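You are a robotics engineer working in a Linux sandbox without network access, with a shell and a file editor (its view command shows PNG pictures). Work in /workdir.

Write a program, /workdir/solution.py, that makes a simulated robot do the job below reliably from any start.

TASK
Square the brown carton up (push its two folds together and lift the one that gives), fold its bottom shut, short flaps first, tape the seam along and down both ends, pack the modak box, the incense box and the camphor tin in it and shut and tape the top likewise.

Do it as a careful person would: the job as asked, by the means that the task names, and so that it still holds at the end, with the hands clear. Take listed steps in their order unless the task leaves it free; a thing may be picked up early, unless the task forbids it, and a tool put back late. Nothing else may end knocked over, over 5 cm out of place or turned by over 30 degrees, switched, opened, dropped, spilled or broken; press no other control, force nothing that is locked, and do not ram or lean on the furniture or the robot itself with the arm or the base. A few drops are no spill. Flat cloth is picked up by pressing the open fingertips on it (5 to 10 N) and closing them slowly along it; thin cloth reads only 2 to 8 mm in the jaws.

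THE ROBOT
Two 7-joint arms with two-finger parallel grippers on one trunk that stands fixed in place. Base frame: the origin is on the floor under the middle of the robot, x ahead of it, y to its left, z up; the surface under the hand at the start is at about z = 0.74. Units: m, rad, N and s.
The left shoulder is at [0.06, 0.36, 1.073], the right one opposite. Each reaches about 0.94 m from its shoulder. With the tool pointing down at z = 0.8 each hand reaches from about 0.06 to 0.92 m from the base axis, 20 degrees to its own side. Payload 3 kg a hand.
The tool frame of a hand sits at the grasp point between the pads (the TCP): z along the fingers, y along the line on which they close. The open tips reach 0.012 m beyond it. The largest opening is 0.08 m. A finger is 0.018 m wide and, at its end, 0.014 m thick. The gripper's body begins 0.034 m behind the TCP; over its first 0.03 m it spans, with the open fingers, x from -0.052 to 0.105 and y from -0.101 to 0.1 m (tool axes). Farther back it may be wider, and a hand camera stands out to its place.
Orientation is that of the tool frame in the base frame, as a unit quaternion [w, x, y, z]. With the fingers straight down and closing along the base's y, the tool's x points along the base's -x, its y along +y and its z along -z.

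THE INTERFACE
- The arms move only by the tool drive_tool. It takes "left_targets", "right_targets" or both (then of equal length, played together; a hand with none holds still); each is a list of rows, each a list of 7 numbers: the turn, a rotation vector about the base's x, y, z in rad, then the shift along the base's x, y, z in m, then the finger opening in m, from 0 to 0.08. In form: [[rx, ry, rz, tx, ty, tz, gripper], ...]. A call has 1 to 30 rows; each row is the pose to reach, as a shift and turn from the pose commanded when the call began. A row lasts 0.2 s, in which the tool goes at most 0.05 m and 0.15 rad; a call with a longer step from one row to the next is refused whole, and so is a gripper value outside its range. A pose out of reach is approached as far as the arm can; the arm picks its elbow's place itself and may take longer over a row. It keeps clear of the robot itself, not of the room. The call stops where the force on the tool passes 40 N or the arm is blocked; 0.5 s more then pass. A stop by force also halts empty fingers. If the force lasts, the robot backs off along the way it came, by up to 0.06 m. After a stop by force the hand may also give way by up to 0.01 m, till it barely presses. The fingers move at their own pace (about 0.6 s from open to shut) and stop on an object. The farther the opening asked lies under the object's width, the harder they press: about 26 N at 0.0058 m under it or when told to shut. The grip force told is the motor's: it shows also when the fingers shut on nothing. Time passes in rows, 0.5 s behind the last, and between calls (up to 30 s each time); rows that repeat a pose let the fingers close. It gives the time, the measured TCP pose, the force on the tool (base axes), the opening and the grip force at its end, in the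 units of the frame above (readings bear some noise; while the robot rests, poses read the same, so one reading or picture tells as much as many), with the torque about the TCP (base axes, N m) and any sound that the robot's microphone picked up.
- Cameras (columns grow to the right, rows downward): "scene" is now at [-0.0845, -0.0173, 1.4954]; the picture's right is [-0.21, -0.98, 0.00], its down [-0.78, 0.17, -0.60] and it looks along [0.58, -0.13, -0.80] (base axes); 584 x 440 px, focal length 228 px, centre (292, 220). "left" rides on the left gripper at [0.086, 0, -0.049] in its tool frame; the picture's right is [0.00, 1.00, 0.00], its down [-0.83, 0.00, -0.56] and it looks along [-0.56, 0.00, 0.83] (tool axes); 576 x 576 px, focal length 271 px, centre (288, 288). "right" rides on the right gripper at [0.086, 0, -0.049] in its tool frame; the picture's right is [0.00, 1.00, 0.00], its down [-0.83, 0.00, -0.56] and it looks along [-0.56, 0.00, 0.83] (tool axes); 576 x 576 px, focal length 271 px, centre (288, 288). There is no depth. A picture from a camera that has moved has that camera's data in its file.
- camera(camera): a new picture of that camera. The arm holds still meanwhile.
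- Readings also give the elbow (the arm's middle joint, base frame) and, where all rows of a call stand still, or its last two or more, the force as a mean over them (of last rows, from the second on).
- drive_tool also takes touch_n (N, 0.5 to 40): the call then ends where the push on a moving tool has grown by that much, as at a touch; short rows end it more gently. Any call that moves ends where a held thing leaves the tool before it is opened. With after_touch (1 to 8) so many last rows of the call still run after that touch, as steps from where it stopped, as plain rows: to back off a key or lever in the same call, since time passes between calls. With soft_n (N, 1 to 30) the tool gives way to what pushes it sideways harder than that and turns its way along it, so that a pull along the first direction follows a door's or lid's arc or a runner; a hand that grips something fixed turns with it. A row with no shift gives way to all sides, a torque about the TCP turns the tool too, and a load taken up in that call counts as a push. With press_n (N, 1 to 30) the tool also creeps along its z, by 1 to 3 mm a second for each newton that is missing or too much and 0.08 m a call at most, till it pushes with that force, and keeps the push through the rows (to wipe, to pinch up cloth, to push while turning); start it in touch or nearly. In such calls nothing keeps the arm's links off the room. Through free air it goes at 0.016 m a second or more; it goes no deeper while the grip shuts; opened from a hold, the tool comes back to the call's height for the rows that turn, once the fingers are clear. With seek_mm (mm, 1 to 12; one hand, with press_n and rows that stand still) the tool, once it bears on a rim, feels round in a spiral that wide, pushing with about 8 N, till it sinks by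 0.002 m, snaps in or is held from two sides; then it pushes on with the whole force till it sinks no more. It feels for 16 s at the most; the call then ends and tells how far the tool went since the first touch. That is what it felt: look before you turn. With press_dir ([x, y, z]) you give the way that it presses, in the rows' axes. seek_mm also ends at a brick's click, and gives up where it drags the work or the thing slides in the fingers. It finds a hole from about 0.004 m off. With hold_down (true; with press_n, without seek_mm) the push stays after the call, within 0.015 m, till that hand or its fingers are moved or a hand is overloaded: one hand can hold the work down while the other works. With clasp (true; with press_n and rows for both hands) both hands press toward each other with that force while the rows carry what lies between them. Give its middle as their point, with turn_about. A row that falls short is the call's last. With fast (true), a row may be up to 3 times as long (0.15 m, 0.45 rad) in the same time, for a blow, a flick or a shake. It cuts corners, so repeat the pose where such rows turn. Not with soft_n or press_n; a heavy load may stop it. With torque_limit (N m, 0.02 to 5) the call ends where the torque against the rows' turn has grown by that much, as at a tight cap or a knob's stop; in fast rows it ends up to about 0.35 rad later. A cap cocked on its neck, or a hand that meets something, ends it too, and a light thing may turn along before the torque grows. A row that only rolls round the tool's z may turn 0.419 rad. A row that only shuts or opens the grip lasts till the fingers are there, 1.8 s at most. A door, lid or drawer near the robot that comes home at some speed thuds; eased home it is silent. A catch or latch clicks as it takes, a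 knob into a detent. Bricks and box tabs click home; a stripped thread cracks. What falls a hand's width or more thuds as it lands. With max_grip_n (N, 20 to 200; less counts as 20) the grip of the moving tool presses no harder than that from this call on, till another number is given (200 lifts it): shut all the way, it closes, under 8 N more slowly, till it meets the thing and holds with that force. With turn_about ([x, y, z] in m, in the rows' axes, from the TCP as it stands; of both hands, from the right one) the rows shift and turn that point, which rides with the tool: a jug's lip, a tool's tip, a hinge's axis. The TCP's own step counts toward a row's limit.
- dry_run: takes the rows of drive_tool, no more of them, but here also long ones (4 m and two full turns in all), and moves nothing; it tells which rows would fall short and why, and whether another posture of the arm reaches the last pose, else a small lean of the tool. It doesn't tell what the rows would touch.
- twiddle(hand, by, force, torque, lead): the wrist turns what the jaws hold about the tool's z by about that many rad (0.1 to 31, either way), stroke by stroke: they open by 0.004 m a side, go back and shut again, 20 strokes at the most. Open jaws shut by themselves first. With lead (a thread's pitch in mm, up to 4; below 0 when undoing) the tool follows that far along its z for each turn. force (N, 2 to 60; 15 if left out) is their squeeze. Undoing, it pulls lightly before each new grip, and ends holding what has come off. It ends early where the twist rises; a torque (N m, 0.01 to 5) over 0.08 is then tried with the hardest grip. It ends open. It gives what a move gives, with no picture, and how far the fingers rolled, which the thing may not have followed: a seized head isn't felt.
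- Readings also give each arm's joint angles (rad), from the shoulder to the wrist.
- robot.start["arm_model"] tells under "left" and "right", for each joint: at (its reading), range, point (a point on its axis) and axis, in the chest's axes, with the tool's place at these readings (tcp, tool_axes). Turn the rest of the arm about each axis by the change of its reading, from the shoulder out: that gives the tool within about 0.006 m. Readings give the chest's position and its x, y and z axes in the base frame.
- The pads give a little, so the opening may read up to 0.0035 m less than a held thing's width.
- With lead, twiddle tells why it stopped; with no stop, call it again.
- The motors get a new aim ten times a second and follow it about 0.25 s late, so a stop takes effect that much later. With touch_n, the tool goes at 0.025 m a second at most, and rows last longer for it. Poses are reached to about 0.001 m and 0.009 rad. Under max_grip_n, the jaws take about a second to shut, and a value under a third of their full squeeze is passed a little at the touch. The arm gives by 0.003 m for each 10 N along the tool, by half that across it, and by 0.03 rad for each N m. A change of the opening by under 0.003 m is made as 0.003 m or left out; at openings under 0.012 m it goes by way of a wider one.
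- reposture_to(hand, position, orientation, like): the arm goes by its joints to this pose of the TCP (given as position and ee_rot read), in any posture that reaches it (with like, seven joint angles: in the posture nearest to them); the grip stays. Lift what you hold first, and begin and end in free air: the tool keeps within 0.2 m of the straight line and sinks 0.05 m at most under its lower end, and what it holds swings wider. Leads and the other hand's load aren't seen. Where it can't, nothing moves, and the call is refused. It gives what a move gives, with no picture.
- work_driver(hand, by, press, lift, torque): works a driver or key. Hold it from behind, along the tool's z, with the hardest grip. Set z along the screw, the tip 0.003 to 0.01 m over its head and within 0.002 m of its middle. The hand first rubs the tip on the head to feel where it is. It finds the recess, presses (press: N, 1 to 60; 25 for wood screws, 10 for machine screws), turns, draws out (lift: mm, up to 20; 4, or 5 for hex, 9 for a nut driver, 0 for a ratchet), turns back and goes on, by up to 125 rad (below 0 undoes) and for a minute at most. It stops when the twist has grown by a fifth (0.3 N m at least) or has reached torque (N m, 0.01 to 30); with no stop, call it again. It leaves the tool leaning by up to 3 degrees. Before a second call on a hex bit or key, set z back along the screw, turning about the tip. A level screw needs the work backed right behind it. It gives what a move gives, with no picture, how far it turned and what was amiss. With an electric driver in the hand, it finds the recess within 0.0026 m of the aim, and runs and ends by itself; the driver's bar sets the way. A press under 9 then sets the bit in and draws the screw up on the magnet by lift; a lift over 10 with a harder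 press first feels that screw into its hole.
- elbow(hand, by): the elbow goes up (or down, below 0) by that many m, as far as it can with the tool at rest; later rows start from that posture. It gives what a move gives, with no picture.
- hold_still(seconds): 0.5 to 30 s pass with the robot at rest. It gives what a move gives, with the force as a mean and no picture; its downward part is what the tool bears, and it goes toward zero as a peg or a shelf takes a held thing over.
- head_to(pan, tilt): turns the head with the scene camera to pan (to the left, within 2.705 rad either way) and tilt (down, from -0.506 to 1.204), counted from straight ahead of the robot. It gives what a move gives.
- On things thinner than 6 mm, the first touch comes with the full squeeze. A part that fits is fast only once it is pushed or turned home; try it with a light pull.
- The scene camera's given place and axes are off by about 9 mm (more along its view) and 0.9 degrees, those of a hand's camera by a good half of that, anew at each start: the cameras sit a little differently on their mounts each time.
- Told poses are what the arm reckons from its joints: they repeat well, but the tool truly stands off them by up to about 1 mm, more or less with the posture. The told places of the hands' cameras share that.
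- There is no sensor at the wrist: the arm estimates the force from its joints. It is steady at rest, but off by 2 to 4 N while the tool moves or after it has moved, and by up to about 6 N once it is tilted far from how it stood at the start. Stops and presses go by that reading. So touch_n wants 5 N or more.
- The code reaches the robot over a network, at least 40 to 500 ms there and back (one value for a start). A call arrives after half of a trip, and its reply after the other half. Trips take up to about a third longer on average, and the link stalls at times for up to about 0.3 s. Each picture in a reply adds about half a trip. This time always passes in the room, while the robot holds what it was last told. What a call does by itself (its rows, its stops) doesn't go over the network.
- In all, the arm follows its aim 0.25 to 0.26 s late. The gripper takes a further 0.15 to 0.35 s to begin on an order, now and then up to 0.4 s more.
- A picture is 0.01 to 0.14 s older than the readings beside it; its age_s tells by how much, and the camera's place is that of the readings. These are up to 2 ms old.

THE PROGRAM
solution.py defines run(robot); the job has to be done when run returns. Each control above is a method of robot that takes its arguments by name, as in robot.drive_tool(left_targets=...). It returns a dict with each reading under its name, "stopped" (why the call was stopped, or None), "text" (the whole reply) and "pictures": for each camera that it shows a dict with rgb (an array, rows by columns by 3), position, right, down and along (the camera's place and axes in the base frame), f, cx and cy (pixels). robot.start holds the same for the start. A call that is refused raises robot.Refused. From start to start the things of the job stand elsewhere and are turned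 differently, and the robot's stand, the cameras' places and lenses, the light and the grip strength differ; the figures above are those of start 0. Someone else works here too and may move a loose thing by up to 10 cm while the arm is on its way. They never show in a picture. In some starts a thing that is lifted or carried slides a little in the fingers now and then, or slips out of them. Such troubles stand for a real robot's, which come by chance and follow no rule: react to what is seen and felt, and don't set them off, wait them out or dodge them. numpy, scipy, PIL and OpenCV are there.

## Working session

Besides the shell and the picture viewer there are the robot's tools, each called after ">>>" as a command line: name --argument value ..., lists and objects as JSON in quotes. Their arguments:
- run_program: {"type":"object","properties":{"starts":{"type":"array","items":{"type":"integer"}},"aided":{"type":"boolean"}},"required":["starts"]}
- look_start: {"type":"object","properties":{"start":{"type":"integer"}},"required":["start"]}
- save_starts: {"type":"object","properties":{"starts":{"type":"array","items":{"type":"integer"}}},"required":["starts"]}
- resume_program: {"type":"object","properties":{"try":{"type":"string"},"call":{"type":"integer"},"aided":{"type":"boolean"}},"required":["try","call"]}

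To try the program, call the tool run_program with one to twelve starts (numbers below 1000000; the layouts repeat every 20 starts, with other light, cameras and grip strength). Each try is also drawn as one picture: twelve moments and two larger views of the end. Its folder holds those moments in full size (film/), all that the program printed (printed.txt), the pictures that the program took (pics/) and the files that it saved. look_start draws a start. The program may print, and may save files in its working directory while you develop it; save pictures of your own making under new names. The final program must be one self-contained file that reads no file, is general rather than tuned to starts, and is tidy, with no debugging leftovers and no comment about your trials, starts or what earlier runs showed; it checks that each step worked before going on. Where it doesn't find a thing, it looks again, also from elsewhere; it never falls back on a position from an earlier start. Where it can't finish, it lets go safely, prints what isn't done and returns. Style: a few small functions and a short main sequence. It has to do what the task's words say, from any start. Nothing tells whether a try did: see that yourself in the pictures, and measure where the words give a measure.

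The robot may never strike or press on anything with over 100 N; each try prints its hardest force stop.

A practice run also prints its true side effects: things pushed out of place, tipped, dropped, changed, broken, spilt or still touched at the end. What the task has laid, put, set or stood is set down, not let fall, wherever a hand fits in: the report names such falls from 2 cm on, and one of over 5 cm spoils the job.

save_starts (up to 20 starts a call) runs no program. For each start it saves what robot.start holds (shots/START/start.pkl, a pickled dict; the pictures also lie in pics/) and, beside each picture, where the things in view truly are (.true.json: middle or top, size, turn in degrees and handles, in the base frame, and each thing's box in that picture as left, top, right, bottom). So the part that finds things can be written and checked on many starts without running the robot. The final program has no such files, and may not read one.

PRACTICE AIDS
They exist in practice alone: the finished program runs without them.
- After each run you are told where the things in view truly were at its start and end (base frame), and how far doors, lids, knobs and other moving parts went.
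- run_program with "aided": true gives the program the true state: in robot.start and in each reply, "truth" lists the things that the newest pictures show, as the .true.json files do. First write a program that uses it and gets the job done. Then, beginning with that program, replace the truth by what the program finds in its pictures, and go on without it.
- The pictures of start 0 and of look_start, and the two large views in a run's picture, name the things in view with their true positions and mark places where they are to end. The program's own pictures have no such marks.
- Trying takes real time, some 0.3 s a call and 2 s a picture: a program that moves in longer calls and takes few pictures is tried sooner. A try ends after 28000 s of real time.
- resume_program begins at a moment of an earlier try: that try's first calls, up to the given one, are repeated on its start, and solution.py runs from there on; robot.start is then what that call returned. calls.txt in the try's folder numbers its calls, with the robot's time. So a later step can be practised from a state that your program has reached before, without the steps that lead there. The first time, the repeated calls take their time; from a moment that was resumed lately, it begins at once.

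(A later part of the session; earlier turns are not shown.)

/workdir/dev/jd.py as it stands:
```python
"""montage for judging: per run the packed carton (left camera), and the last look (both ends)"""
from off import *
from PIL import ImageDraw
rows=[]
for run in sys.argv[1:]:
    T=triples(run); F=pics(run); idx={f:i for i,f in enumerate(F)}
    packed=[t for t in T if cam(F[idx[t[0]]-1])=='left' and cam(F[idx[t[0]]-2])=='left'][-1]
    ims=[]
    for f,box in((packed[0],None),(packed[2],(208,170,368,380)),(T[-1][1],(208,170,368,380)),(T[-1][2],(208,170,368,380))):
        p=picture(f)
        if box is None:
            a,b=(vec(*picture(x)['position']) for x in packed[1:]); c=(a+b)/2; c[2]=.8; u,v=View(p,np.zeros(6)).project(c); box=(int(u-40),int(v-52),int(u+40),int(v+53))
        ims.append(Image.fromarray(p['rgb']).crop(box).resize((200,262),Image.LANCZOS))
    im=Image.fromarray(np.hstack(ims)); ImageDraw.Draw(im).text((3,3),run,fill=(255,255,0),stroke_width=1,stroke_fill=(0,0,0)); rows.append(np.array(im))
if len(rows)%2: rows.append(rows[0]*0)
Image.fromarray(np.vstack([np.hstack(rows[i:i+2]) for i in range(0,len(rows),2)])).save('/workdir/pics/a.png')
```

View /workdir/pics/a.png

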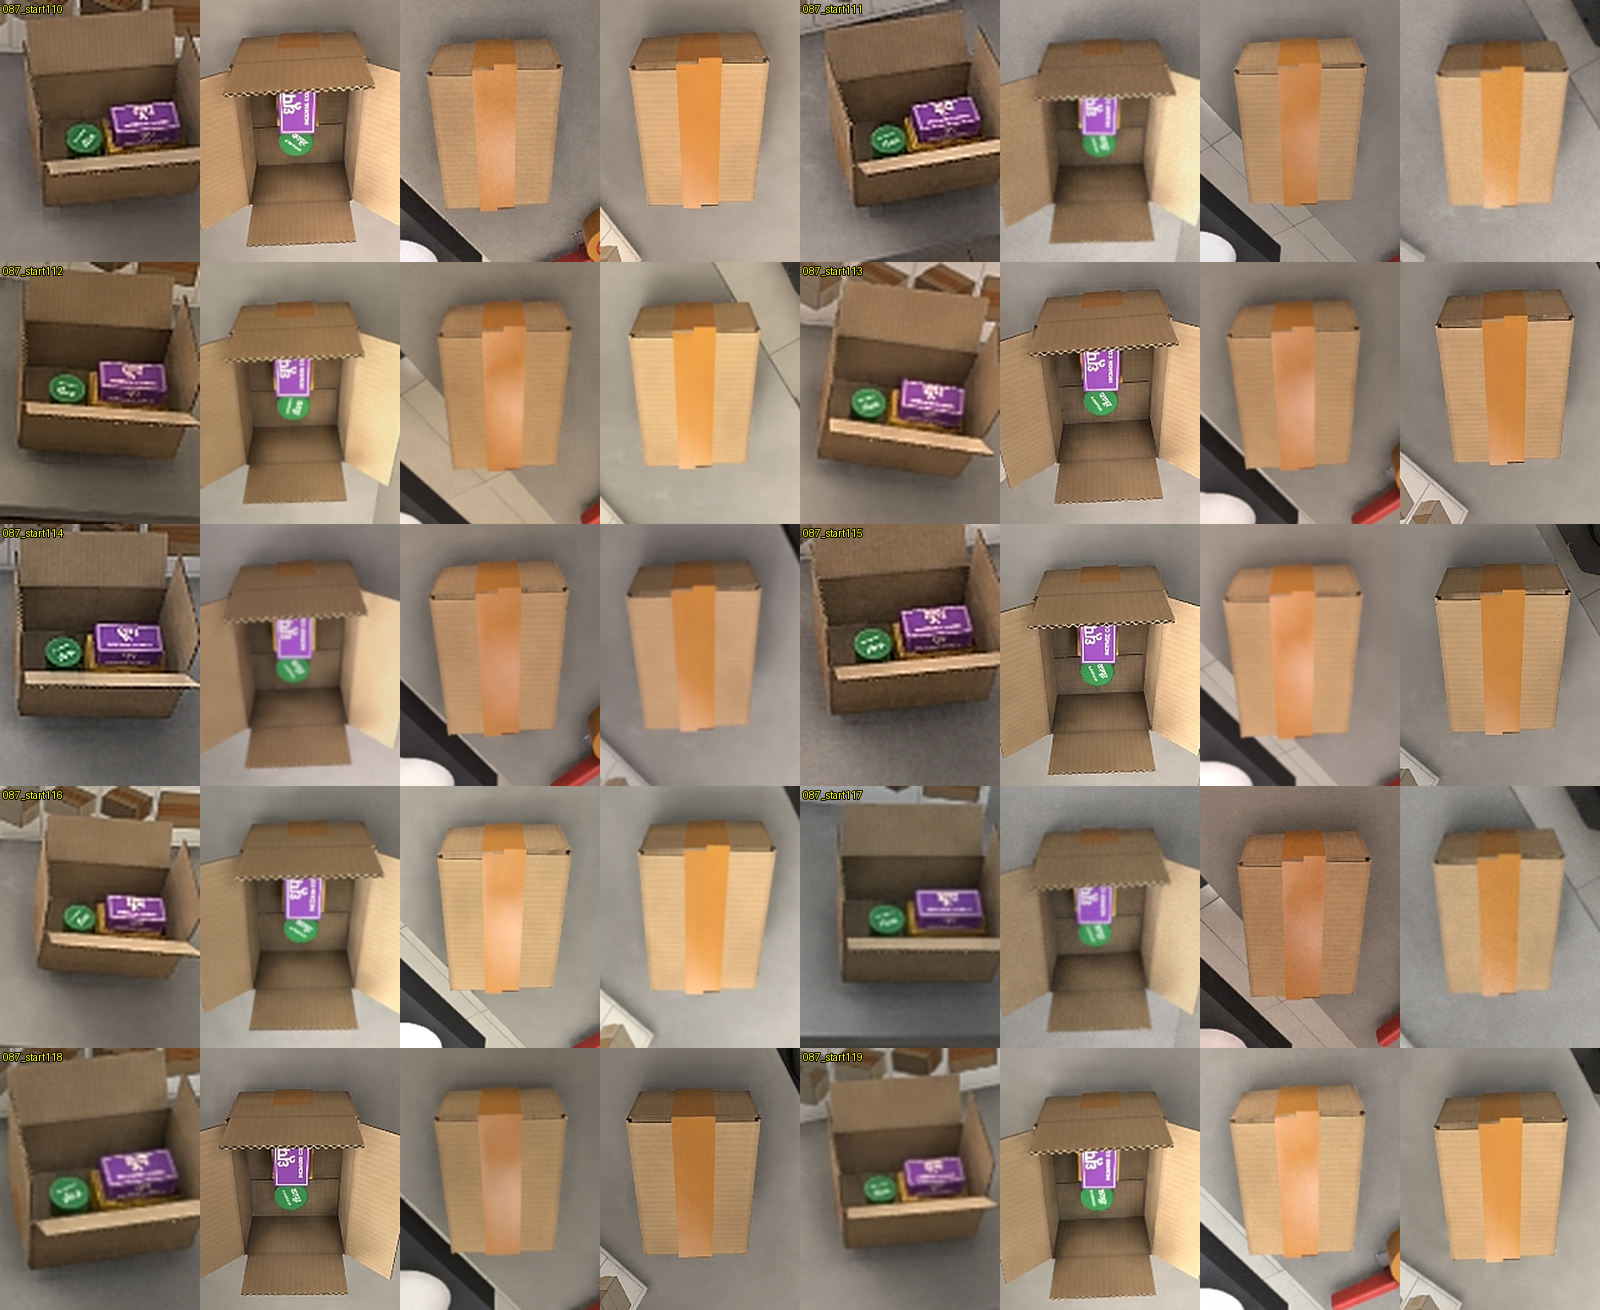

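>>> run_program --starts '[120,121,122,123,124,125,126,127,128,129,130,131]'

```text
start 120: the program ran to its end; ended at 1173 s after 586 calls; force stops 0; side effects: none; picture: runs/088_start120/film.png
truly, at the start (base frame, m): brown carton middle [0.503, -0.228, 0.742], turned -122.0 degrees; modak box middle [0.385, 0.013, 0.76], turned -107.0 degrees; brown carton inside top [0.468, -0.206, 0.813], turned -122.0 degrees; incense box middle [0.523, -0.026, 0.755], turned -90.0 degrees; camphor tin middle [0.592, -0.018, 0.757], turned -87.0 degrees; brown carton back top flap middle [0.499, -0.391, 0.751], turned to 0.0 degrees (shut 90.0, open 0.0); brown carton back wall middle [0.428, -0.346, 0.751], turned to 178.0 degrees (shut 90.0, open 0.0); red tape gun middle [0.509, -0.581, 0.769], turned 19.0 degrees; brown carton back bottom flap middle [0.357, -0.301, 0.751], turned to 0.0 degrees (shut 90.0, open 0.0); brown carton front top flap middle [0.574, -0.273, 0.742], turned to 0.0 degrees (shut 90.0, open 0.0); brown carton left top flap middle [0.587, -0.246, 0.748], turned to 0.0 degrees (shut 90.0, open 0.0); brown carton left wall middle [0.519, -0.203, 0.748], turned to 2.0 degrees (shut 90.0, open 0.0); brown carton left bottom flap middle [0.452, -0.16, 0.748], turned to 0.0 degrees (shut 90.0, open 0.0); brown carton front bottom flap middle [0.432, -0.183, 0.742], turned to 0.0 degrees (shut 90.0, open 0.0); carton leaflet middle [0.857, -0.265, 0.873], turned -94.0 degrees
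truly, at the end (base frame, m): brown carton middle [0.36, -0.161, 0.79], turned 55.0 degrees; red tape gun middle [0.511, -0.583, 0.769], turned 19.0 degrees; brown carton left top flap middle [0.382, -0.256, 0.834], turned to 89.9 degrees (shut 90.0, open 0.0); brown carton left wall middle [0.362, -0.285, 0.79], turned to 89.5 degrees (shut 90.0, open 0.0); brown carton back top flap middle [0.45, -0.222, 0.838], turned to 90.1 degrees (shut 90.0, open 0.0); brown carton back wall middle [0.479, -0.242, 0.79], turned to 90.5 degrees (shut 90.0, open 0.0); brown carton front top flap middle [0.39, -0.181, 0.838], turned to 90.2 degrees (shut 90.0, open 0.0); brown carton right top flap middle [0.458, -0.147, 0.834], turned to 89.9 degrees (shut 90.0, open 0.0); brown carton right wall middle [0.478, -0.118, 0.79], turned to 89.5 degrees (shut 90.0, open 0.0)
truly, parts that move: brown carton back top flap turns from 90 (shut) to 0 (open) degrees: 0 at the start, -98.7 to 90.3 on the way, 90.1 at the end; brown carton back wall turns from 90 (shut) to 0 (open) degrees: 178 at the start, 45 to 178 on the way, 90.5 at the end; brown carton back bottom flap turns from 90 (shut) to 0 (open) degrees: 0 at the start, -10.1 to 90.3 on the way, 90 at the end; brown carton front top flap turns from 90 (shut) to 0 (open) degrees: 0 at the start, -94.2 to 90.3 on the way, 90.2 at the end; brown carton left top flap turns from 90 (shut) to 0 (open) degrees: 0 at the start, -1.3 to 102.8 on the way, 89.9 at the end; brown carton left wall turns from 90 (shut) to 0 (open) degrees: 2 at the start, 2 to 135 on the way, 89.5 at the end; brown carton left bottom flap turns from 90 (shut) to 0 (open) degrees: 0 at the start, -7.2 to 107.6 on the way, 89.7 at the end; brown carton front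 bottom flap turns from 90 (shut) to 0 (open) degrees: 0 at the start, -1.8 to 90.4 on the way, 90 at the end
Mishap: stopped in row 7 (right hand): the held thing left the tool; the commanded pose is now the measured one
The carton is packed and taped.

start 121: the program ran to its end; ended at 850 s after 446 calls; force stops 0; side effects: none; picture: runs/088_start121/film.png
truly, at the start (base frame, m): brown carton middle [0.468, -0.13, 0.742], turned -93.0 degrees; modak box middle [0.341, 0.147, 0.76], turned -87.0 degrees; brown carton inside top [0.426, -0.128, 0.813], turned -93.0 degrees; incense box middle [0.477, 0.134, 0.755], turned -76.0 degrees; camphor tin middle [0.56, 0.129, 0.757], turned -102.0 degrees; brown carton back top flap middle [0.545, -0.273, 0.751], turned to 0.0 degrees (shut 90.0, open 0.0); brown carton back wall middle [0.461, -0.269, 0.751], turned to 178.0 degrees (shut 90.0, open 0.0); red tape gun middle [0.462, -0.479, 0.769], turned 7.0 degrees; brown carton back bottom flap middle [0.378, -0.266, 0.751], turned to 0.0 degrees (shut 90.0, open 0.0); brown carton front top flap middle [0.551, -0.133, 0.742], turned to 0.0 degrees (shut 90.0, open 0.0); carton leaflet middle [0.788, -0.173, 0.873], turned -100.0 degrees; brown carton left top flap middle [0.549, -0.103, 0.748], turned to 0.0 degrees (shut 90.0, open 0.0); brown carton left wall middle [0.469, -0.1, 0.748], turned to 2.0 degrees (shut 90.0, open 0.0); brown carton front bottom flap middle [0.384, -0.126, 0.742], turned to 0.0 degrees (shut 90.0, open 0.0); brown carton left bottom flap middle [0.389, -0.096, 0.748], turned to 0.0 degrees (shut 90.0, open 0.0)
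truly, at the end (base frame, m): brown carton middle [0.454, -0.207, 0.79], turned -123.0 degrees; red tape gun middle [0.462, -0.478, 0.769], turned 7.0 degrees; brown carton right top flap middle [0.355, -0.225, 0.834], turned to 89.9 degrees (shut 90.0, open 0.0); brown carton left top flap middle [0.43, -0.116, 0.834], turned to 89.9 degrees (shut 90.0, open 0.0); brown carton right wall middle [0.336, -0.255, 0.79], turned to 87.5 degrees (shut 90.0, open 0.0); brown carton left wall middle [0.449, -0.085, 0.79], turned to 87.5 degrees (shut 90.0, open 0.0); brown carton front top flap middle [0.424, -0.188, 0.838], turned to 90.2 degrees (shut 90.0, open 0.0); brown carton back top flap middle [0.361, -0.153, 0.838], turned to 90.2 degrees (shut 90.0, open 0.0)
truly, parts that move: brown carton back top flap turns from 90 (shut) to 0 (open) degrees: 0 at the start, -95.7 to 90.3 on the way, 90.2 at the end; brown carton back wall turns from 90 (shut) to 0 (open) degrees: 178 at the start, 45 to 178 on the way, 92.5 at the end; brown carton back bottom flap turns from 90 (shut) to 0 (open) degrees: 0 at the start, -9.3 to 90.3 on the way, 90 at the end; brown carton front top flap turns from 90 (shut) to 0 (open) degrees: 0 at the start, -99.6 to 90.3 on the way, 90.2 at the end; brown carton left top flap turns from 90 (shut) to 0 (open) degrees: 0 at the start, -1.4 to 106.3 on the way, 89.9 at the end; brown carton left wall turns from 90 (shut) to 0 (open) degrees: 2 at the start, 2 to 135 on the way, 87.5 at the end; brown carton front bottom flap turns from 90 (shut) to 0 (open) degrees: 0 at the start, -1.2 to 90.3 on the way, 90 at the end; brown carton left bottom flap turns from 90 (shut) to 0 (open) degrees: 0 at the start, -8.4 to 108.1 on the way,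 89.7 at the end
The carton is packed and taped.

start 122: the program ran to its end; ended at 767 s after 450 calls; force stops 0; side effects: none; picture: runs/088_start122/film.png
truly, at the start (base frame, m): brown carton middle [0.473, -0.225, 0.742], turned -64.0 degrees; modak box middle [0.383, 0.043, 0.76], turned -106.0 degrees; brown carton inside top [0.435, -0.244, 0.813], turned -64.0 degrees; incense box middle [0.478, -0.013, 0.755], turned -105.0 degrees; camphor tin middle [0.559, -0.02, 0.757], turned -100.0 degrees; brown carton back bottom flap middle [0.458, -0.388, 0.751], turned to 0.0 degrees (shut 90.0, open 0.0); brown carton back wall middle [0.533, -0.351, 0.751], turned to 178.0 degrees (shut 90.0, open 0.0); brown carton front bottom flap middle [0.397, -0.262, 0.742], turned to 0.0 degrees (shut 90.0, open 0.0); red tape gun middle [0.457, -0.563, 0.769], turned 3.0 degrees; brown carton left bottom flap middle [0.387, -0.233, 0.748], turned to 0.0 degrees (shut 90.0, open 0.0); brown carton left wall middle [0.459, -0.198, 0.748], turned to 2.0 degrees (shut 90.0, open 0.0); brown carton back top flap middle [0.609, -0.315, 0.751], turned to 0.0 degrees (shut 90.0, open 0.0); brown carton left top flap middle [0.532, -0.164, 0.748], turned to 0.0 degrees (shut 90.0, open 0.0); brown carton front top flap middle [0.548, -0.189, 0.742], turned to 0.0 degrees (shut 90.0, open 0.0)
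truly, at the end (base frame, m): brown carton middle [0.479, -0.239, 0.79], turned -123.0 degrees; red tape gun middle [0.459, -0.565, 0.769], turned 3.0 degrees; brown carton right top flap middle [0.381, -0.256, 0.834], turned to 89.9 degrees (shut 90.0, open 0.0); brown carton right wall middle [0.363, -0.287, 0.79], turned to 88.3 degrees (shut 90.0, open 0.0); brown carton front top flap middle [0.449, -0.219, 0.838], turned to 90.2 degrees (shut 90.0, open 0.0); brown carton back top flap middle [0.387, -0.183, 0.838], turned to 90.2 degrees (shut 90.0, open 0.0); brown carton left top flap middle [0.455, -0.146, 0.834], turned to 89.9 degrees (shut 90.0, open 0.0); brown carton left wall middle [0.473, -0.116, 0.79], turned to 88.3 degrees (shut 90.0, open 0.0)
truly, parts that move: brown carton back bottom flap turns from 90 (shut) to 0 (open) degrees: 0 at the start, -9.5 to 90.3 on the way, 90 at the end; brown carton back wall turns from 90 (shut) to 0 (open) degrees: 178 at the start, 45 to 178 on the way, 91.7 at the end; brown carton front bottom flap turns from 90 (shut) to 0 (open) degrees: 0 at the start, -1 to 90.3 on the way, 90 at the end; brown carton left bottom flap turns from 90 (shut) to 0 (open) degrees: 0 at the start, -7.8 to 105.4 on the way, 89.7 at the end; brown carton left wall turns from 90 (shut) to 0 (open) degrees: 2 at the start, 2 to 135 on the way, 88.3 at the end; brown carton back top flap turns from 90 (shut) to 0 (open) degrees: 0 at the start, -94.6 to 90.3 on the way, 90.2 at the end; brown carton left top flap turns from 90 (shut) to 0 (open) degrees: 0 at the start, -1.4 to 104.1 on the way, 89.9 at the end; brown carton front top flap turns from 90 (shut) to 0 (open) degrees: 0 at the start, -99.4 to 90.3 on the way, 90.2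 at the end
The carton is packed and taped.

start 123: the program ran to its end; ended at 795 s after 443 calls; force stops 0; side effects: none; picture: runs/088_start123/film.png
truly, at the start (base frame, m): brown carton middle [0.462, -0.122, 0.742], turned -93.0 degrees; modak box middle [0.367, 0.141, 0.76], turned -98.0 degrees; brown carton inside top [0.419, -0.121, 0.813], turned -93.0 degrees; incense box middle [0.49, 0.101, 0.755], turned -65.0 degrees; camphor tin middle [0.582, 0.15, 0.757], turned -91.0 degrees; brown carton back top flap middle [0.539, -0.266, 0.751], turned to 0.0 degrees (shut 90.0, open 0.0); brown carton front top flap middle [0.545, -0.126, 0.742], turned to 0.0 degrees (shut 90.0, open 0.0); brown carton back wall middle [0.455, -0.262, 0.751], turned to 178.0 degrees (shut 90.0, open 0.0); brown carton left top flap middle [0.543, -0.096, 0.748], turned to 0.0 degrees (shut 90.0, open 0.0); brown carton left wall middle [0.463, -0.092, 0.748], turned to 2.0 degrees (shut 90.0, open 0.0); brown carton back bottom flap middle [0.372, -0.258, 0.751], turned to 0.0 degrees (shut 90.0, open 0.0); brown carton front bottom flap middle [0.378, -0.119, 0.742], turned to 0.0 degrees (shut 90.0, open 0.0); brown carton left bottom flap middle [0.383, -0.089, 0.748], turned to 0.0 degrees (shut 90.0, open 0.0); carton leaflet middle [0.807, -0.172, 0.873], turned -91.0 degrees; red tape gun middle [0.484, -0.503, 0.769], turned 0.0 degrees
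truly, at the end (base frame, m): brown carton middle [0.447, -0.207, 0.79], turned -123.0 degrees; red tape gun middle [0.485, -0.504, 0.769], turned -1.0 degrees; brown carton right top flap middle [0.348, -0.225, 0.834], turned to 89.9 degrees (shut 90.0, open 0.0); brown carton left top flap middle [0.422, -0.115, 0.834], turned to 89.9 degrees (shut 90.0, open 0.0); brown carton right wall middle [0.33, -0.255, 0.79], turned to 87.5 degrees (shut 90.0, open 0.0); brown carton left wall middle [0.44, -0.084, 0.79], turned to 87.5 degrees (shut 90.0, open 0.0); brown carton front top flap middle [0.417, -0.187, 0.838], turned to 90.2 degrees (shut 90.0, open 0.0); brown carton back top flap middle [0.353, -0.153, 0.838], turned to 90.2 degrees (shut 90.0, open 0.0)
truly, parts that move: brown carton back top flap turns from 90 (shut) to 0 (open) degrees: 0 at the start, -95.3 to 90.3 on the way, 90.2 at the end; brown carton front top flap turns from 90 (shut) to 0 (open) degrees: 0 at the start, -98.5 to 90.3 on the way, 90.2 at the end; brown carton back wall turns from 90 (shut) to 0 (open) degrees: 178 at the start, 45 to 178 on the way, 92.5 at the end; brown carton left top flap turns from 90 (shut) to 0 (open) degrees: 0 at the start, -1.6 to 107.6 on the way, 89.9 at the end; brown carton left wall turns from 90 (shut) to 0 (open) degrees: 2 at the start, 2 to 135 on the way, 87.5 at the end; brown carton back bottom flap turns from 90 (shut) to 0 (open) degrees: 0 at the start, -11.1 to 90.3 on the way, 90 at the end; brown carton front bottom flap turns from 90 (shut) to 0 (open) degrees: 0 at the start, -0.8 to 90.3 on the way, 90 at the end; brown carton left bottom flap turns from 90 (shut) to 0 (open) degrees: 0 at the start, -8.5 to 105.5 on the way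, 89.7 at the end
The carton is packed and taped.

start 124: the program ran to its end; ended at 798 s after 444 calls; force stops 0; side effects: none; picture: runs/088_start124/film.png
truly, at the start (base frame, m): brown carton middle [0.429, -0.185, 0.742], turned -95.0 degrees; modak box middle [0.322, 0.078, 0.76], turned -116.0 degrees; brown carton inside top [0.387, -0.181, 0.813], turned -95.0 degrees; incense box middle [0.44, 0.031, 0.755], turned -88.0 degrees; camphor tin middle [0.514, 0.021, 0.757], turned -73.0 degrees; red tape gun middle [0.415, -0.535, 0.769], turned 14.0 degrees; brown carton back top flap middle [0.501, -0.331, 0.751], turned to 0.0 degrees (shut 90.0, open 0.0); brown carton back wall middle [0.418, -0.324, 0.751], turned to 178.0 degrees (shut 90.0, open 0.0); brown carton left bottom flap middle [0.352, -0.148, 0.748], turned to 0.0 degrees (shut 90.0, open 0.0); brown carton left wall middle [0.431, -0.155, 0.748], turned to 2.0 degrees (shut 90.0, open 0.0); brown carton left top flap middle [0.511, -0.161, 0.748], turned to 0.0 degrees (shut 90.0, open 0.0); brown carton back bottom flap middle [0.334, -0.318, 0.751], turned to 0.0 degrees (shut 90.0, open 0.0); brown carton front bottom flap middle [0.345, -0.178, 0.742], turned to 0.0 degrees (shut 90.0, open 0.0); carton leaflet middle [0.757, -0.243, 0.873], turned -97.0 degrees; brown carton front top flap middle [0.512, -0.191, 0.742], turned to 0.0 degrees (shut 90.0, open 0.0)
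truly, at the end (base frame, m): brown carton middle [0.442, -0.238, 0.79], turned -123.0 degrees; red tape gun middle [0.416, -0.534, 0.769], turned 14.0 degrees; brown carton right top flap middle [0.343, -0.256, 0.834], turned to 89.9 degrees (shut 90.0, open 0.0); brown carton right wall middle [0.325, -0.287, 0.79], turned to 87.5 degrees (shut 90.0, open 0.0); brown carton front top flap middle [0.412, -0.219, 0.838], turned to 90.2 degrees (shut 90.0, open 0.0); brown carton back top flap middle [0.348, -0.185, 0.838], turned to 90.2 degrees (shut 90.0, open 0.0); brown carton left top flap middle [0.418, -0.147, 0.834], turned to 89.9 degrees (shut 90.0, open 0.0); brown carton left wall middle [0.436, -0.116, 0.79], turned to 87.5 degrees (shut 90.0, open 0.0)
truly, parts that move: brown carton back top flap turns from 90 (shut) to 0 (open) degrees: 0 at the start, -94.5 to 90.3 on the way, 90.2 at the end; brown carton back wall turns from 90 (shut) to 0 (open) degrees: 178 at the start, 45 to 178 on the way, 92.5 at the end; brown carton left bottom flap turns from 90 (shut) to 0 (open) degrees: 0 at the start, -8.1 to 107.5 on the way, 89.7 at the end; brown carton left wall turns from 90 (shut) to 0 (open) degrees: 2 at the start, 2 to 135 on the way, 87.5 at the end; brown carton left top flap turns from 90 (shut) to 0 (open) degrees: 0 at the start, -1.6 to 104 on the way, 89.9 at the end; brown carton back bottom flap turns from 90 (shut) to 0 (open) degrees: 0 at the start, -10.9 to 90.3 on the way, 90 at the end; brown carton front bottom flap turns from 90 (shut) to 0 (open) degrees: 0 at the start, -1 to 90.3 on the way, 90 at the end; brown carton front top flap turns from 90 (shut) to 0 (open) degrees: 0 at the start, -98.9 to 90.3 on the way, 90.2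 at the end
The carton is packed and taped.

start 125: the program ran to its end; ended at 913 s after 450 calls; force stops 0; side effects: none; picture: runs/088_start125/film.png
truly, at the start (base frame, m): modak box middle [0.366, 0.155, 0.76], turned -96.0 degrees; brown carton inside top [0.4, -0.049, 0.813], turned -97.0 degrees; incense box middle [0.487, 0.15, 0.755], turned -104.0 degrees; camphor tin middle [0.566, 0.173, 0.757], turned -74.0 degrees; carton leaflet middle [0.744, -0.112, 0.873], turned -102.0 degrees; brown carton back top flap middle [0.507, -0.204, 0.751], turned to 0.0 degrees (shut 90.0, open 0.0); brown carton front top flap middle [0.525, -0.066, 0.742], turned to 0.0 degrees (shut 90.0, open 0.0); brown carton left top flap middle [0.525, -0.035, 0.748], turned to 0.0 degrees (shut 90.0, open 0.0); brown carton back wall middle [0.424, -0.193, 0.751], turned to 178.0 degrees (shut 90.0, open 0.0); brown carton left wall middle [0.446, -0.025, 0.748], turned to 2.0 degrees (shut 90.0, open 0.0); brown carton back bottom flap middle [0.34, -0.182, 0.751], turned to 0.0 degrees (shut 90.0, open 0.0); brown carton front bottom flap middle [0.359, -0.044, 0.742], turned to 0.0 degrees (shut 90.0, open 0.0); brown carton left bottom flap middle [0.366, -0.014, 0.748], turned to 0.0 degrees (shut 90.0, open 0.0); red tape gun middle [0.471, -0.454, 0.769], turned 2.0 degrees
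truly, at the end (base frame, m): brown carton middle [0.441, -0.21, 0.79], turned -125.0 degrees; red tape gun middle [0.472, -0.453, 0.769], turned 3.0 degrees; brown carton right top flap middle [0.341, -0.224, 0.834], turned to 89.9 degrees (shut 90.0, open 0.0); brown carton left top flap middle [0.419, -0.117, 0.834], turned to 89.9 degrees (shut 90.0, open 0.0); brown carton right wall middle [0.322, -0.254, 0.79], turned to 87.5 degrees (shut 90.0, open 0.0); brown carton left wall middle [0.438, -0.087, 0.79], turned to 87.5 degrees (shut 90.0, open 0.0); brown carton front top flap middle [0.411, -0.189, 0.838], turned to 90.2 degrees (shut 90.0, open 0.0); brown carton back top flap middle [0.349, -0.153, 0.838], turned to 90.2 degrees (shut 90.0, open 0.0)
truly, parts that move: brown carton back top flap turns from 90 (shut) to 0 (open) degrees: 0 at the start, -96.7 to 90.3 on the way, 90.2 at the end; brown carton front top flap turns from 90 (shut) to 0 (open) degrees: 0 at the start, -98.3 to 90.3 on the way, 90.2 at the end; brown carton left top flap turns from 90 (shut) to 0 (open) degrees: 0 at the start, -1.4 to 107.1 on the way, 89.9 at the end; brown carton back wall turns from 90 (shut) to 0 (open) degrees: 178 at the start, 45 to 178 on the way, 92.5 at the end; brown carton left wall turns from 90 (shut) to 0 (open) degrees: 2 at the start, 2 to 135 on the way, 87.5 at the end; brown carton back bottom flap turns from 90 (shut) to 0 (open) degrees: 0 at the start, -9.5 to 90.3 on the way, 90 at the end; brown carton front bottom flap turns from 90 (shut) to 0 (open) degrees: 0 at the start, -1.3 to 90.3 on the way, 90 at the end; brown carton left bottom flap turns from 90 (shut) to 0 (open) degrees: 0 at the start, -8 to 107.3 on the way, 89.7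 at the end
The carton is packed and taped.

start 126: the program ran to its end; ended at 802 s after 448 calls; force stops 0; side effects: none; picture: runs/088_start126/film.png
truly, at the start (base frame, m): modak box middle [0.305, 0.196, 0.76], turned -77.0 degrees; brown carton inside top [0.343, -0.107, 0.813], turned -91.0 degrees; incense box middle [0.386, 0.178, 0.755], turned -94.0 degrees; camphor tin middle [0.511, 0.123, 0.757], turned -80.0 degrees; carton leaflet middle [0.693, -0.1, 0.873], turned -82.0 degrees; brown carton back top flap middle [0.465, -0.251, 0.751], turned to 0.0 degrees (shut 90.0, open 0.0); brown carton front top flap middle [0.469, -0.111, 0.742], turned to 0.0 degrees (shut 90.0, open 0.0); brown carton left top flap middle [0.466, -0.08, 0.748], turned to 0.0 degrees (shut 90.0, open 0.0); red tape gun middle [0.433, -0.449, 0.769], turned 10.0 degrees; brown carton back wall middle [0.382, -0.248, 0.751], turned to 178.0 degrees (shut 90.0, open 0.0); brown carton left wall middle [0.386, -0.078, 0.748], turned to 2.0 degrees (shut 90.0, open 0.0); brown carton back bottom flap middle [0.298, -0.246, 0.751], turned to 0.0 degrees (shut 90.0, open 0.0)
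truly, at the end (base frame, m): brown carton middle [0.442, -0.208, 0.79], turned -124.0 degrees; red tape gun middle [0.436, -0.449, 0.769], turned 9.0 degrees; brown carton right top flap middle [0.343, -0.224, 0.834], turned to 89.9 degrees (shut 90.0, open 0.0); brown carton left top flap middle [0.419, -0.116, 0.834], turned to 89.9 degrees (shut 90.0, open 0.0); brown carton right wall middle [0.324, -0.255, 0.79], turned to 87.4 degrees (shut 90.0, open 0.0); brown carton left wall middle [0.437, -0.086, 0.79], turned to 87.4 degrees (shut 90.0, open 0.0); brown carton front top flap middle [0.412, -0.188, 0.838], turned to 90.2 degrees (shut 90.0, open 0.0); brown carton back top flap middle [0.349, -0.153, 0.838], turned to 90.2 degrees (shut 90.0, open 0.0)
truly, parts that move: brown carton back top flap turns from 90 (shut) to 0 (open) degrees: 0 at the start, -95.8 to 90.3 on the way, 90.2 at the end; brown carton front top flap turns from 90 (shut) to 0 (open) degrees: 0 at the start, -98.1 to 90.3 on the way, 90.2 at the end; brown carton left top flap turns from 90 (shut) to 0 (open) degrees: 0 at the start, -1.1 to 106.3 on the way, 89.9 at the end; brown carton back wall turns from 90 (shut) to 0 (open) degrees: 178 at the start, 45 to 178 on the way, 92.6 at the end; brown carton left wall turns from 90 (shut) to 0 (open) degrees: 2 at the start, 2 to 135 on the way, 87.4 at the end; brown carton back bottom flap turns from 90 (shut) to 0 (open) degrees: 0 at the start, -9.7 to 90.3 on the way, 90 at the end; brown carton left bottom flap turns from 90 (shut) to 0 (open) degrees: 0 at the start, -6.5 to 107.1 on the way, 89.7 at the end; brown carton front bottom flap turns from 90 (shut) to 0 (open) degrees: 0 at the start, -2.2 to 90.3 on the way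, 90 at the end
The carton is packed and taped.

start 127: the program ran to its end; ended at 1143 s after 659 calls; force stops 0; side effects: none; picture: runs/088_start127/film.png
truly, at the start (base frame, m): brown carton middle [0.437, -0.201, 0.742], turned -65.0 degrees; modak box middle [0.384, 0.098, 0.76], turned -74.0 degrees; brown carton inside top [0.399, -0.219, 0.813], turned -65.0 degrees; incense box middle [0.508, 0.025, 0.755], turned -79.0 degrees; camphor tin middle [0.602, 0.058, 0.757], turned -62.0 degrees; red tape gun middle [0.453, -0.554, 0.769], turned 15.0 degrees; brown carton back wall middle [0.496, -0.328, 0.751], turned to 178.0 degrees (shut 90.0, open 0.0); brown carton back bottom flap middle [0.42, -0.364, 0.751], turned to 0.0 degrees (shut 90.0, open 0.0); brown carton back top flap middle [0.572, -0.293, 0.751], turned to 0.0 degrees (shut 90.0, open 0.0); brown carton front bottom flap middle [0.361, -0.237, 0.742], turned to 0.0 degrees (shut 90.0, open 0.0); brown carton front top flap middle [0.513, -0.166, 0.742], turned to 0.0 degrees (shut 90.0, open 0.0); brown carton left wall middle [0.425, -0.174, 0.748], turned to 2.0 degrees (shut 90.0, open 0.0); brown carton left bottom flap middle [0.352, -0.208, 0.748], turned to 0.0 degrees (shut 90.0, open 0.0); carton leaflet middle [0.764, -0.206, 0.873], turned -93.0 degrees; brown carton left top flap middle [0.497, -0.141, 0.748], turned to 0.0 degrees (shut 90.0, open 0.0)
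truly, at the end (base frame, m): brown carton middle [0.484, -0.237, 0.79], turned -122.0 degrees; red tape gun middle [0.455, -0.552, 0.769], turned 16.0 degrees; brown carton right top flap middle [0.386, -0.258, 0.834], turned to 89.7 degrees (shut 90.0, open 0.0); brown carton right wall middle [0.368, -0.289, 0.79], turned to 87.5 degrees (shut 90.0, open 0.0); brown carton front top flap middle [0.454, -0.218, 0.838], turned to 90.0 degrees (shut 90.0, open 0.0); brown carton back top flap middle [0.389, -0.185, 0.838], turned to 90.0 degrees (shut 90.0, open 0.0); brown carton left top flap middle [0.457, -0.146, 0.834], turned to 89.7 degrees (shut 90.0, open 0.0); brown carton left wall middle [0.475, -0.115, 0.79], turned to 87.5 degrees (shut 90.0, open 0.0)
truly, parts that move: brown carton back wall turns from 90 (shut) to 0 (open) degrees: 178 at the start, 45 to 178 on the way, 92.5 at the end; brown carton back bottom flap turns from 90 (shut) to 0 (open) degrees: 0 at the start, -8.8 to 90.3 on the way, 90 at the end; brown carton back top flap turns from 90 (shut) to 0 (open) degrees: 0 at the start, -98.4 to 90.3 on the way, 90 at the end; brown carton front bottom flap turns from 90 (shut) to 0 (open) degrees: 0 at the start, -1.2 to 90.3 on the way, 90 at the end; brown carton front top flap turns from 90 (shut) to 0 (open) degrees: 0 at the start, -94.1 to 90.3 on the way, 90 at the end; brown carton left wall turns from 90 (shut) to 0 (open) degrees: 2 at the start, 2 to 135 on the way, 87.5 at the end; brown carton left bottom flap turns from 90 (shut) to 0 (open) degrees: 0 at the start, -5.9 to 104.4 on the way, 89.7 at the end; brown carton left top flap turns from 90 (shut) to 0 (open) degrees: 0 at the start, -0.8 to 102.8 on the way, 89.7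 at the end
The carton is packed and taped.

start 128: the program ran to its end; ended at 762 s after 444 calls; force stops 0; side effects: none; picture: runs/088_start128/film.png
truly, at the start (base frame, m): brown carton middle [0.42, -0.091, 0.742], turned -104.0 degrees; modak box middle [0.331, 0.151, 0.76], turned -81.0 degrees; brown carton inside top [0.38, -0.081, 0.813], turned -104.0 degrees; incense box middle [0.431, 0.163, 0.755], turned -102.0 degrees; camphor tin middle [0.578, 0.145, 0.757], turned -102.0 degrees; brown carton back top flap middle [0.468, -0.248, 0.751], turned to 0.0 degrees (shut 90.0, open 0.0); red tape gun middle [0.459, -0.445, 0.769], turned 22.0 degrees; brown carton front top flap middle [0.502, -0.112, 0.742], turned to 0.0 degrees (shut 90.0, open 0.0); brown carton back wall middle [0.387, -0.227, 0.751], turned to 178.0 degrees (shut 90.0, open 0.0); brown carton left top flap middle [0.505, -0.082, 0.748], turned to 0.0 degrees (shut 90.0, open 0.0); carton leaflet middle [0.806, -0.125, 0.873], turned -87.0 degrees; brown carton left wall middle [0.428, -0.062, 0.748], turned to 2.0 degrees (shut 90.0, open 0.0); brown carton back bottom flap middle [0.305, -0.207, 0.751], turned to 0.0 degrees (shut 90.0, open 0.0); brown carton front bottom flap middle [0.339, -0.071, 0.742], turned to 0.0 degrees (shut 90.0, open 0.0); brown carton left bottom flap middle [0.35, -0.043, 0.748], turned to 0.0 degrees (shut 90.0, open 0.0)
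truly, at the end (base frame, m): brown carton middle [0.442, -0.206, 0.79], turned -123.0 degrees; red tape gun middle [0.46, -0.446, 0.769], turned 22.0 degrees; brown carton right top flap middle [0.343, -0.224, 0.834], turned to 89.9 degrees (shut 90.0, open 0.0); brown carton left top flap middle [0.418, -0.115, 0.834], turned to 89.9 degrees (shut 90.0, open 0.0); brown carton right wall middle [0.325, -0.254, 0.79], turned to 87.5 degrees (shut 90.0, open 0.0); brown carton left wall middle [0.437, -0.084, 0.79], turned to 87.5 degrees (shut 90.0, open 0.0); brown carton front top flap middle [0.413, -0.187, 0.838], turned to 90.2 degrees (shut 90.0, open 0.0); brown carton back top flap middle [0.349, -0.152, 0.838], turned to 90.2 degrees (shut 90.0, open 0.0)
truly, parts that move: brown carton back top flap turns from 90 (shut) to 0 (open) degrees: 0 at the start, -95.1 to 90.3 on the way, 90.2 at the end; brown carton front top flap turns from 90 (shut) to 0 (open) degrees: 0 at the start, -99.1 to 90.3 on the way, 90.2 at the end; brown carton back wall turns from 90 (shut) to 0 (open) degrees: 178 at the start, 45 to 178 on the way, 92.5 at the end; brown carton left top flap turns from 90 (shut) to 0 (open) degrees: 0 at the start, -1.2 to 103.6 on the way, 89.9 at the end; brown carton left wall turns from 90 (shut) to 0 (open) degrees: 2 at the start, 2 to 135 on the way, 87.5 at the end; brown carton back bottom flap turns from 90 (shut) to 0 (open) degrees: 0 at the start, -9.4 to 90.3 on the way, 90 at the end; brown carton front bottom flap turns from 90 (shut) to 0 (open) degrees: 0 at the start, -0.6 to 90.3 on the way, 90 at the end; brown carton left bottom flap turns from 90 (shut) to 0 (open) degrees: 0 at the start, -6.8 to 105.2 on the way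, 89.7 at the end
The carton is packed and taped.

start 129: the program ran to its end; ended at 925 s after 459 calls; force stops 0; side effects: none; picture: runs/088_start129/film.png
truly, at the start (base frame, m): brown carton middle [0.453, -0.222, 0.742], turned -81.0 degrees; modak box middle [0.379, 0.038, 0.76], turned -89.0 degrees; brown carton inside top [0.411, -0.229, 0.813], turned -81.0 degrees; incense box middle [0.484, -0.028, 0.755], turned -101.0 degrees; camphor tin middle [0.568, -0.008, 0.757], turned -62.0 degrees; brown carton back wall middle [0.474, -0.361, 0.751], turned to 178.0 degrees (shut 90.0, open 0.0); brown carton back bottom flap middle [0.391, -0.373, 0.751], turned to 0.0 degrees (shut 90.0, open 0.0); brown carton back top flap middle [0.557, -0.348, 0.751], turned to 0.0 degrees (shut 90.0, open 0.0); brown carton left wall middle [0.448, -0.193, 0.748], turned to 2.0 degrees (shut 90.0, open 0.0); brown carton front bottom flap middle [0.37, -0.235, 0.742], turned to 0.0 degrees (shut 90.0, open 0.0); brown carton left bottom flap middle [0.369, -0.204, 0.748], turned to 0.0 degrees (shut 90.0, open 0.0); brown carton front top flap middle [0.536, -0.21, 0.742], turned to 0.0 degrees (shut 90.0, open 0.0); brown carton left top flap middle [0.527, -0.181, 0.748], turned to 0.0 degrees (shut 90.0, open 0.0); red tape gun middle [0.471, -0.564, 0.769], turned 2.0 degrees; carton leaflet middle [0.751, -0.266, 0.873], turned -89.0 degrees
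truly, at the end (base frame, m): brown carton middle [0.464, -0.241, 0.79], turned -124.0 degrees; red tape gun middle [0.474, -0.566, 0.769], turned 2.0 degrees; brown carton right top flap middle [0.366, -0.257, 0.834], turned to 89.9 degrees (shut 90.0, open 0.0); brown carton right wall middle [0.347, -0.287, 0.79], turned to 88.6 degrees (shut 90.0, open 0.0); brown carton front top flap middle [0.435, -0.221, 0.838], turned to 90.2 degrees (shut 90.0, open 0.0); brown carton back top flap middle [0.373, -0.184, 0.838], turned to 90.2 degrees (shut 90.0, open 0.0); brown carton left top flap middle [0.441, -0.148, 0.834], turned to 89.9 degrees (shut 90.0, open 0.0); brown carton left wall middle [0.46, -0.118, 0.79], turned to 88.6 degrees (shut 90.0, open 0.0)
truly, parts that move: brown carton back wall turns from 90 (shut) to 0 (open) degrees: 178 at the start, 45 to 178 on the way, 91.4 at the end; brown carton back bottom flap turns from 90 (shut) to 0 (open) degrees: 0 at the start, -9.6 to 90.3 on the way, 90 at the end; brown carton back top flap turns from 90 (shut) to 0 (open) degrees: 0 at the start, -94.3 to 90.3 on the way, 90.2 at the end; brown carton left wall turns from 90 (shut) to 0 (open) degrees: 2 at the start, 2 to 135 on the way, 88.6 at the end; brown carton front bottom flap turns from 90 (shut) to 0 (open) degrees: 0 at the start, -1.1 to 90.3 on the way, 90 at the end; brown carton left bottom flap turns from 90 (shut) to 0 (open) degrees: 0 at the start, -7.5 to 107.3 on the way, 89.7 at the end; brown carton front top flap turns from 90 (shut) to 0 (open) degrees: 0 at the start, -98.4 to 90.3 on the way, 90.2 at the end; brown carton left top flap turns from 90 (shut) to 0 (open) degrees: 0 at the start, -1 to 106.4 on the way, 89.9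 at the end
The carton is packed and taped.

start 130: the program ran to its end; ended at 788 s after 458 calls; force stops 0; side effects: none; picture: runs/088_start130/film.png
truly, at the start (base frame, m): modak box middle [0.319, 0.129, 0.76], turned -103.0 degrees; brown carton inside top [0.378, -0.129, 0.813], turned -69.0 degrees; incense box middle [0.431, 0.085, 0.755], turned -93.0 degrees; camphor tin middle [0.551, 0.123, 0.757], turned -62.0 degrees; red tape gun middle [0.423, -0.498, 0.769], turned 2.0 degrees; brown carton back top flap middle [0.546, -0.214, 0.751], turned to 0.0 degrees (shut 90.0, open 0.0); brown carton back wall middle [0.468, -0.244, 0.751], turned to 178.0 degrees (shut 90.0, open 0.0); carton leaflet middle [0.753, -0.172, 0.873], turned -101.0 degrees; brown carton back bottom flap middle [0.39, -0.275, 0.751], turned to 0.0 degrees (shut 90.0, open 0.0); brown carton left top flap middle [0.481, -0.057, 0.748], turned to 0.0 degrees (shut 90.0, open 0.0); brown carton front top flap middle [0.495, -0.084, 0.742], turned to 0.0 degrees (shut 90.0, open 0.0); brown carton left wall middle [0.406, -0.086, 0.748], turned to 2.0 degrees (shut 90.0, open 0.0); brown carton front bottom flap middle [0.339, -0.144, 0.742], turned to 0.0 degrees (shut 90.0, open 0.0)
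truly, at the end (base frame, m): brown carton middle [0.475, -0.207, 0.79], turned -125.0 degrees; red tape gun middle [0.424, -0.497, 0.769], turned 2.0 degrees; brown carton right top flap middle [0.376, -0.222, 0.834], turned to 89.9 degrees (shut 90.0, open 0.0); brown carton right wall middle [0.357, -0.252, 0.79], turned to 87.5 degrees (shut 90.0, open 0.0); brown carton left top flap middle [0.453, -0.115, 0.834], turned to 89.9 degrees (shut 90.0, open 0.0); brown carton left wall middle [0.473, -0.085, 0.79], turned to 87.5 degrees (shut 90.0, open 0.0); brown carton front top flap middle [0.446, -0.187, 0.838], turned to 90.2 degrees (shut 90.0, open 0.0); brown carton back top flap middle [0.383, -0.151, 0.838], turned to 90.2 degrees (shut 90.0, open 0.0); brown carton back wall middle [0.354, -0.13, 0.79], turned to 92.5 degrees (shut 90.0, open 0.0)
truly, parts that move: brown carton back top flap turns from 90 (shut) to 0 (open) degrees: 0 at the start, -95.2 to 90.3 on the way, 90.2 at the end; brown carton back wall turns from 90 (shut) to 0 (open) degrees: 178 at the start, 45 to 178 on the way, 92.5 at the end; brown carton back bottom flap turns from 90 (shut) to 0 (open) degrees: 0 at the start, -9.4 to 90.3 on the way, 90 at the end; brown carton left top flap turns from 90 (shut) to 0 (open) degrees: 0 at the start, -1.7 to 105.1 on the way, 89.9 at the end; brown carton front top flap turns from 90 (shut) to 0 (open) degrees: 0 at the start, -98.7 to 90.3 on the way, 90.2 at the end; brown carton left wall turns from 90 (shut) to 0 (open) degrees: 2 at the start, 2 to 135 on the way, 87.5 at the end; brown carton front bottom flap turns from 90 (shut) to 0 (open) degrees: 0 at the start, -0.3 to 90.3 on the way, 90 at the end; brown carton left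 bottom flap turns from 90 (shut) to 0 (open) degrees: 0 at the start, -8.7 to 105.2 on the way, 89.7 at the end
Mishap: stopped in row 20 (right hand): the held thing left the tool; the commanded pose is now the measured one
Mishap: stopped in row 3 (left hand): the held thing left the tool; the commanded pose is now the measured one
The carton is packed and taped.

start 131: the program ran to its end; ended at 777 s after 448 calls; force stops 0; side effects: none; picture: runs/088_start131/film.png
truly, at the start (base frame, m): brown carton middle [0.499, -0.183, 0.742], turned -105.0 degrees; modak box middle [0.384, 0.08, 0.76], turned -87.0 degrees; brown carton inside top [0.458, -0.172, 0.813], turned -105.0 degrees; incense box middle [0.51, 0.057, 0.755], turned -101.0 degrees; camphor tin middle [0.628, 0.097, 0.757], turned -106.0 degrees; brown carton back wall middle [0.463, -0.318, 0.751], turned to 178.0 degrees (shut 90.0, open 0.0); brown carton back bottom flap middle [0.382, -0.297, 0.751], turned to 0.0 degrees (shut 90.0, open 0.0); brown carton back top flap middle [0.544, -0.34, 0.751], turned to 0.0 degrees (shut 90.0, open 0.0); brown carton front bottom flap middle [0.418, -0.161, 0.742], turned to 0.0 degrees (shut 90.0, open 0.0); brown carton left bottom flap middle [0.429, -0.133, 0.748], turned to 0.0 degrees (shut 90.0, open 0.0); brown carton left wall middle [0.507, -0.154, 0.748], turned to 2.0 degrees (shut 90.0, open 0.0); brown carton front top flap middle [0.58, -0.204, 0.742], turned to 0.0 degrees (shut 90.0, open 0.0); brown carton left top flap middle [0.584, -0.174, 0.748], turned to 0.0 degrees (shut 90.0, open 0.0); red tape gun middle [0.497, -0.55, 0.769], turned 11.0 degrees
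truly, at the end (base frame, m): brown carton middle [0.481, -0.238, 0.79], turned -124.0 degrees; red tape gun middle [0.498, -0.552, 0.769], turned 11.0 degrees; brown carton right top flap middle [0.381, -0.254, 0.834], turned to 89.9 degrees (shut 90.0, open 0.0); brown carton right wall middle [0.363, -0.285, 0.79], turned to 87.3 degrees (shut 90.0, open 0.0); brown carton front top flap middle [0.452, -0.218, 0.838], turned to 90.2 degrees (shut 90.0, open 0.0); brown carton back top flap middle [0.389, -0.183, 0.838], turned to 90.2 degrees (shut 90.0, open 0.0); brown carton left top flap middle [0.459, -0.147, 0.834], turned to 89.9 degrees (shut 90.0, open 0.0); brown carton left wall middle [0.478, -0.116, 0.79], turned to 87.3 degrees (shut 90.0, open 0.0)
truly, parts that move: brown carton back wall turns from 90 (shut) to 0 (open) degrees: 178 at the start, 45 to 178 on the way, 92.7 at the end; brown carton back bottom flap turns from 90 (shut) to 0 (open) degrees: 0 at the start, -10.5 to 90.3 on the way, 90 at the end; brown carton back top flap turns from 90 (shut) to 0 (open) degrees: 0 at the start, -95.3 to 90.3 on the way, 90.2 at the end; brown carton front bottom flap turns from 90 (shut) to 0 (open) degrees: 0 at the start, -1.4 to 90.3 on the way, 90 at the end; brown carton left bottom flap turns from 90 (shut) to 0 (open) degrees: 0 at the start, -7.4 to 107.4 on the way, 89.7 at the end; brown carton left wall turns from 90 (shut) to 0 (open) degrees: 2 at the start, 2 to 135 on the way, 87.3 at the end; brown carton front top flap turns from 90 (shut) to 0 (open) degrees: 0 at the start, -97.8 to 90.3 on the way, 90.2 at the end; brown carton left top flap turns from 90 (shut) to 0 (open) degrees: 0 at the start, -1.8 to 105.5 on the way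, 89.9 at the end
The carton is packed and taped.
```

```bash
cd /workdir/dev; python3 jd.py 088_start12{0,1,2,3,4,5,6,7,8,9} 088_start13{0,1}; head -30 ../runs/088_start127/calls.txt | cut -c1-200; cat off.py
```

```text
1 1.0 s drive_tool
2 3.5 s reposture_to
3 5.8 s reposture_to
4 5.9 s camera
5 6.1 s camera
6 9.3 s drive_tool
7 9.3 s camera
8 12.2 s drive_tool
9 12.2 s camera
10 15.2 s drive_tool
11 15.2 s camera
12 16.7 s drive_tool
13 19.4 s reposture_to
14 21.6 s drive_tool
15 21.7 s camera
16 24.5 s drive_tool
17 24.5 s camera
18 27.6 s drive_tool
19 27.7 s camera
20 29.1 s drive_tool
21 31.4 s reposture_to
22 31.9 s camera
23 32.1 s camera
24 32.3 s camera
25 32.5 s camera
26 32.7 s camera
27 35.3 s drive_tool
28 35.3 s camera
29 35.4 s camera
30 35.5 s camera
"""offline helpers on the pictures of a run"""
import sys,glob,json,os,numpy as np
from PIL import Image
exec(''.join(open('/workdir/dev/'+f).read()+'\n' for f in 'core.py see.py eyes.py job.py'.split()))
def picture(f):
    d=json.load(open(f[:-4]+'.json')); d['rgb']=np.array(Image.open(f).convert('RGB')); return d
def pics(run): return [f for f in sorted(glob.glob(f'/workdir/runs/{run}/pics/*.png')) if not os.path.basename(f).startswith('000')]
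def cam(f): return f[:-4].split('_')[-1]
def mounts(run):
    J=sorted(glob.glob(f'/workdir/runs/{run}/see_*.json'))
    if J: return dict(zip(('scene',*HANDS),map(np.array,json.load(open(J[0]))['mounts'])))
    M={c:np.zeros(6) for c in('scene',*HANDS)}; F=pics(run); k=next(i for i in range(20) if [cam(f) for f in F[i:i+7]]==['scene']+['left']*3+['right']*3)
    V=[View(picture(f),M[cam(f)]) for f in F[k:k+7]]; flat=pick_out(V[0],'flat carton')
    slack=np.concatenate([SLACK,*(s*vec(.009,.009,.018,.016,.016,.016) for s in(1,.55,.55))])
    fit(V,*KINDS['flat carton'][:2],vec(flat.x,flat.y,flat.yaw),slack,list(M.values()))
    json.dump(dict(mounts=[m.tolist() for m in M.values()]),open(f'/workdir/runs/{run}/see_000.json','w')); return M
def triples(run):
    F=pics(run); return [F[i:i+3] for i in range(len(F)-2) if [cam(f) for f in F[i:i+3]]==['scene','left','right']]
if __name__=='__main__':
    for r in sys.argv[1:]: print(r,{k:v.round(3).tolist() for k,v in mounts(r).items()})
```

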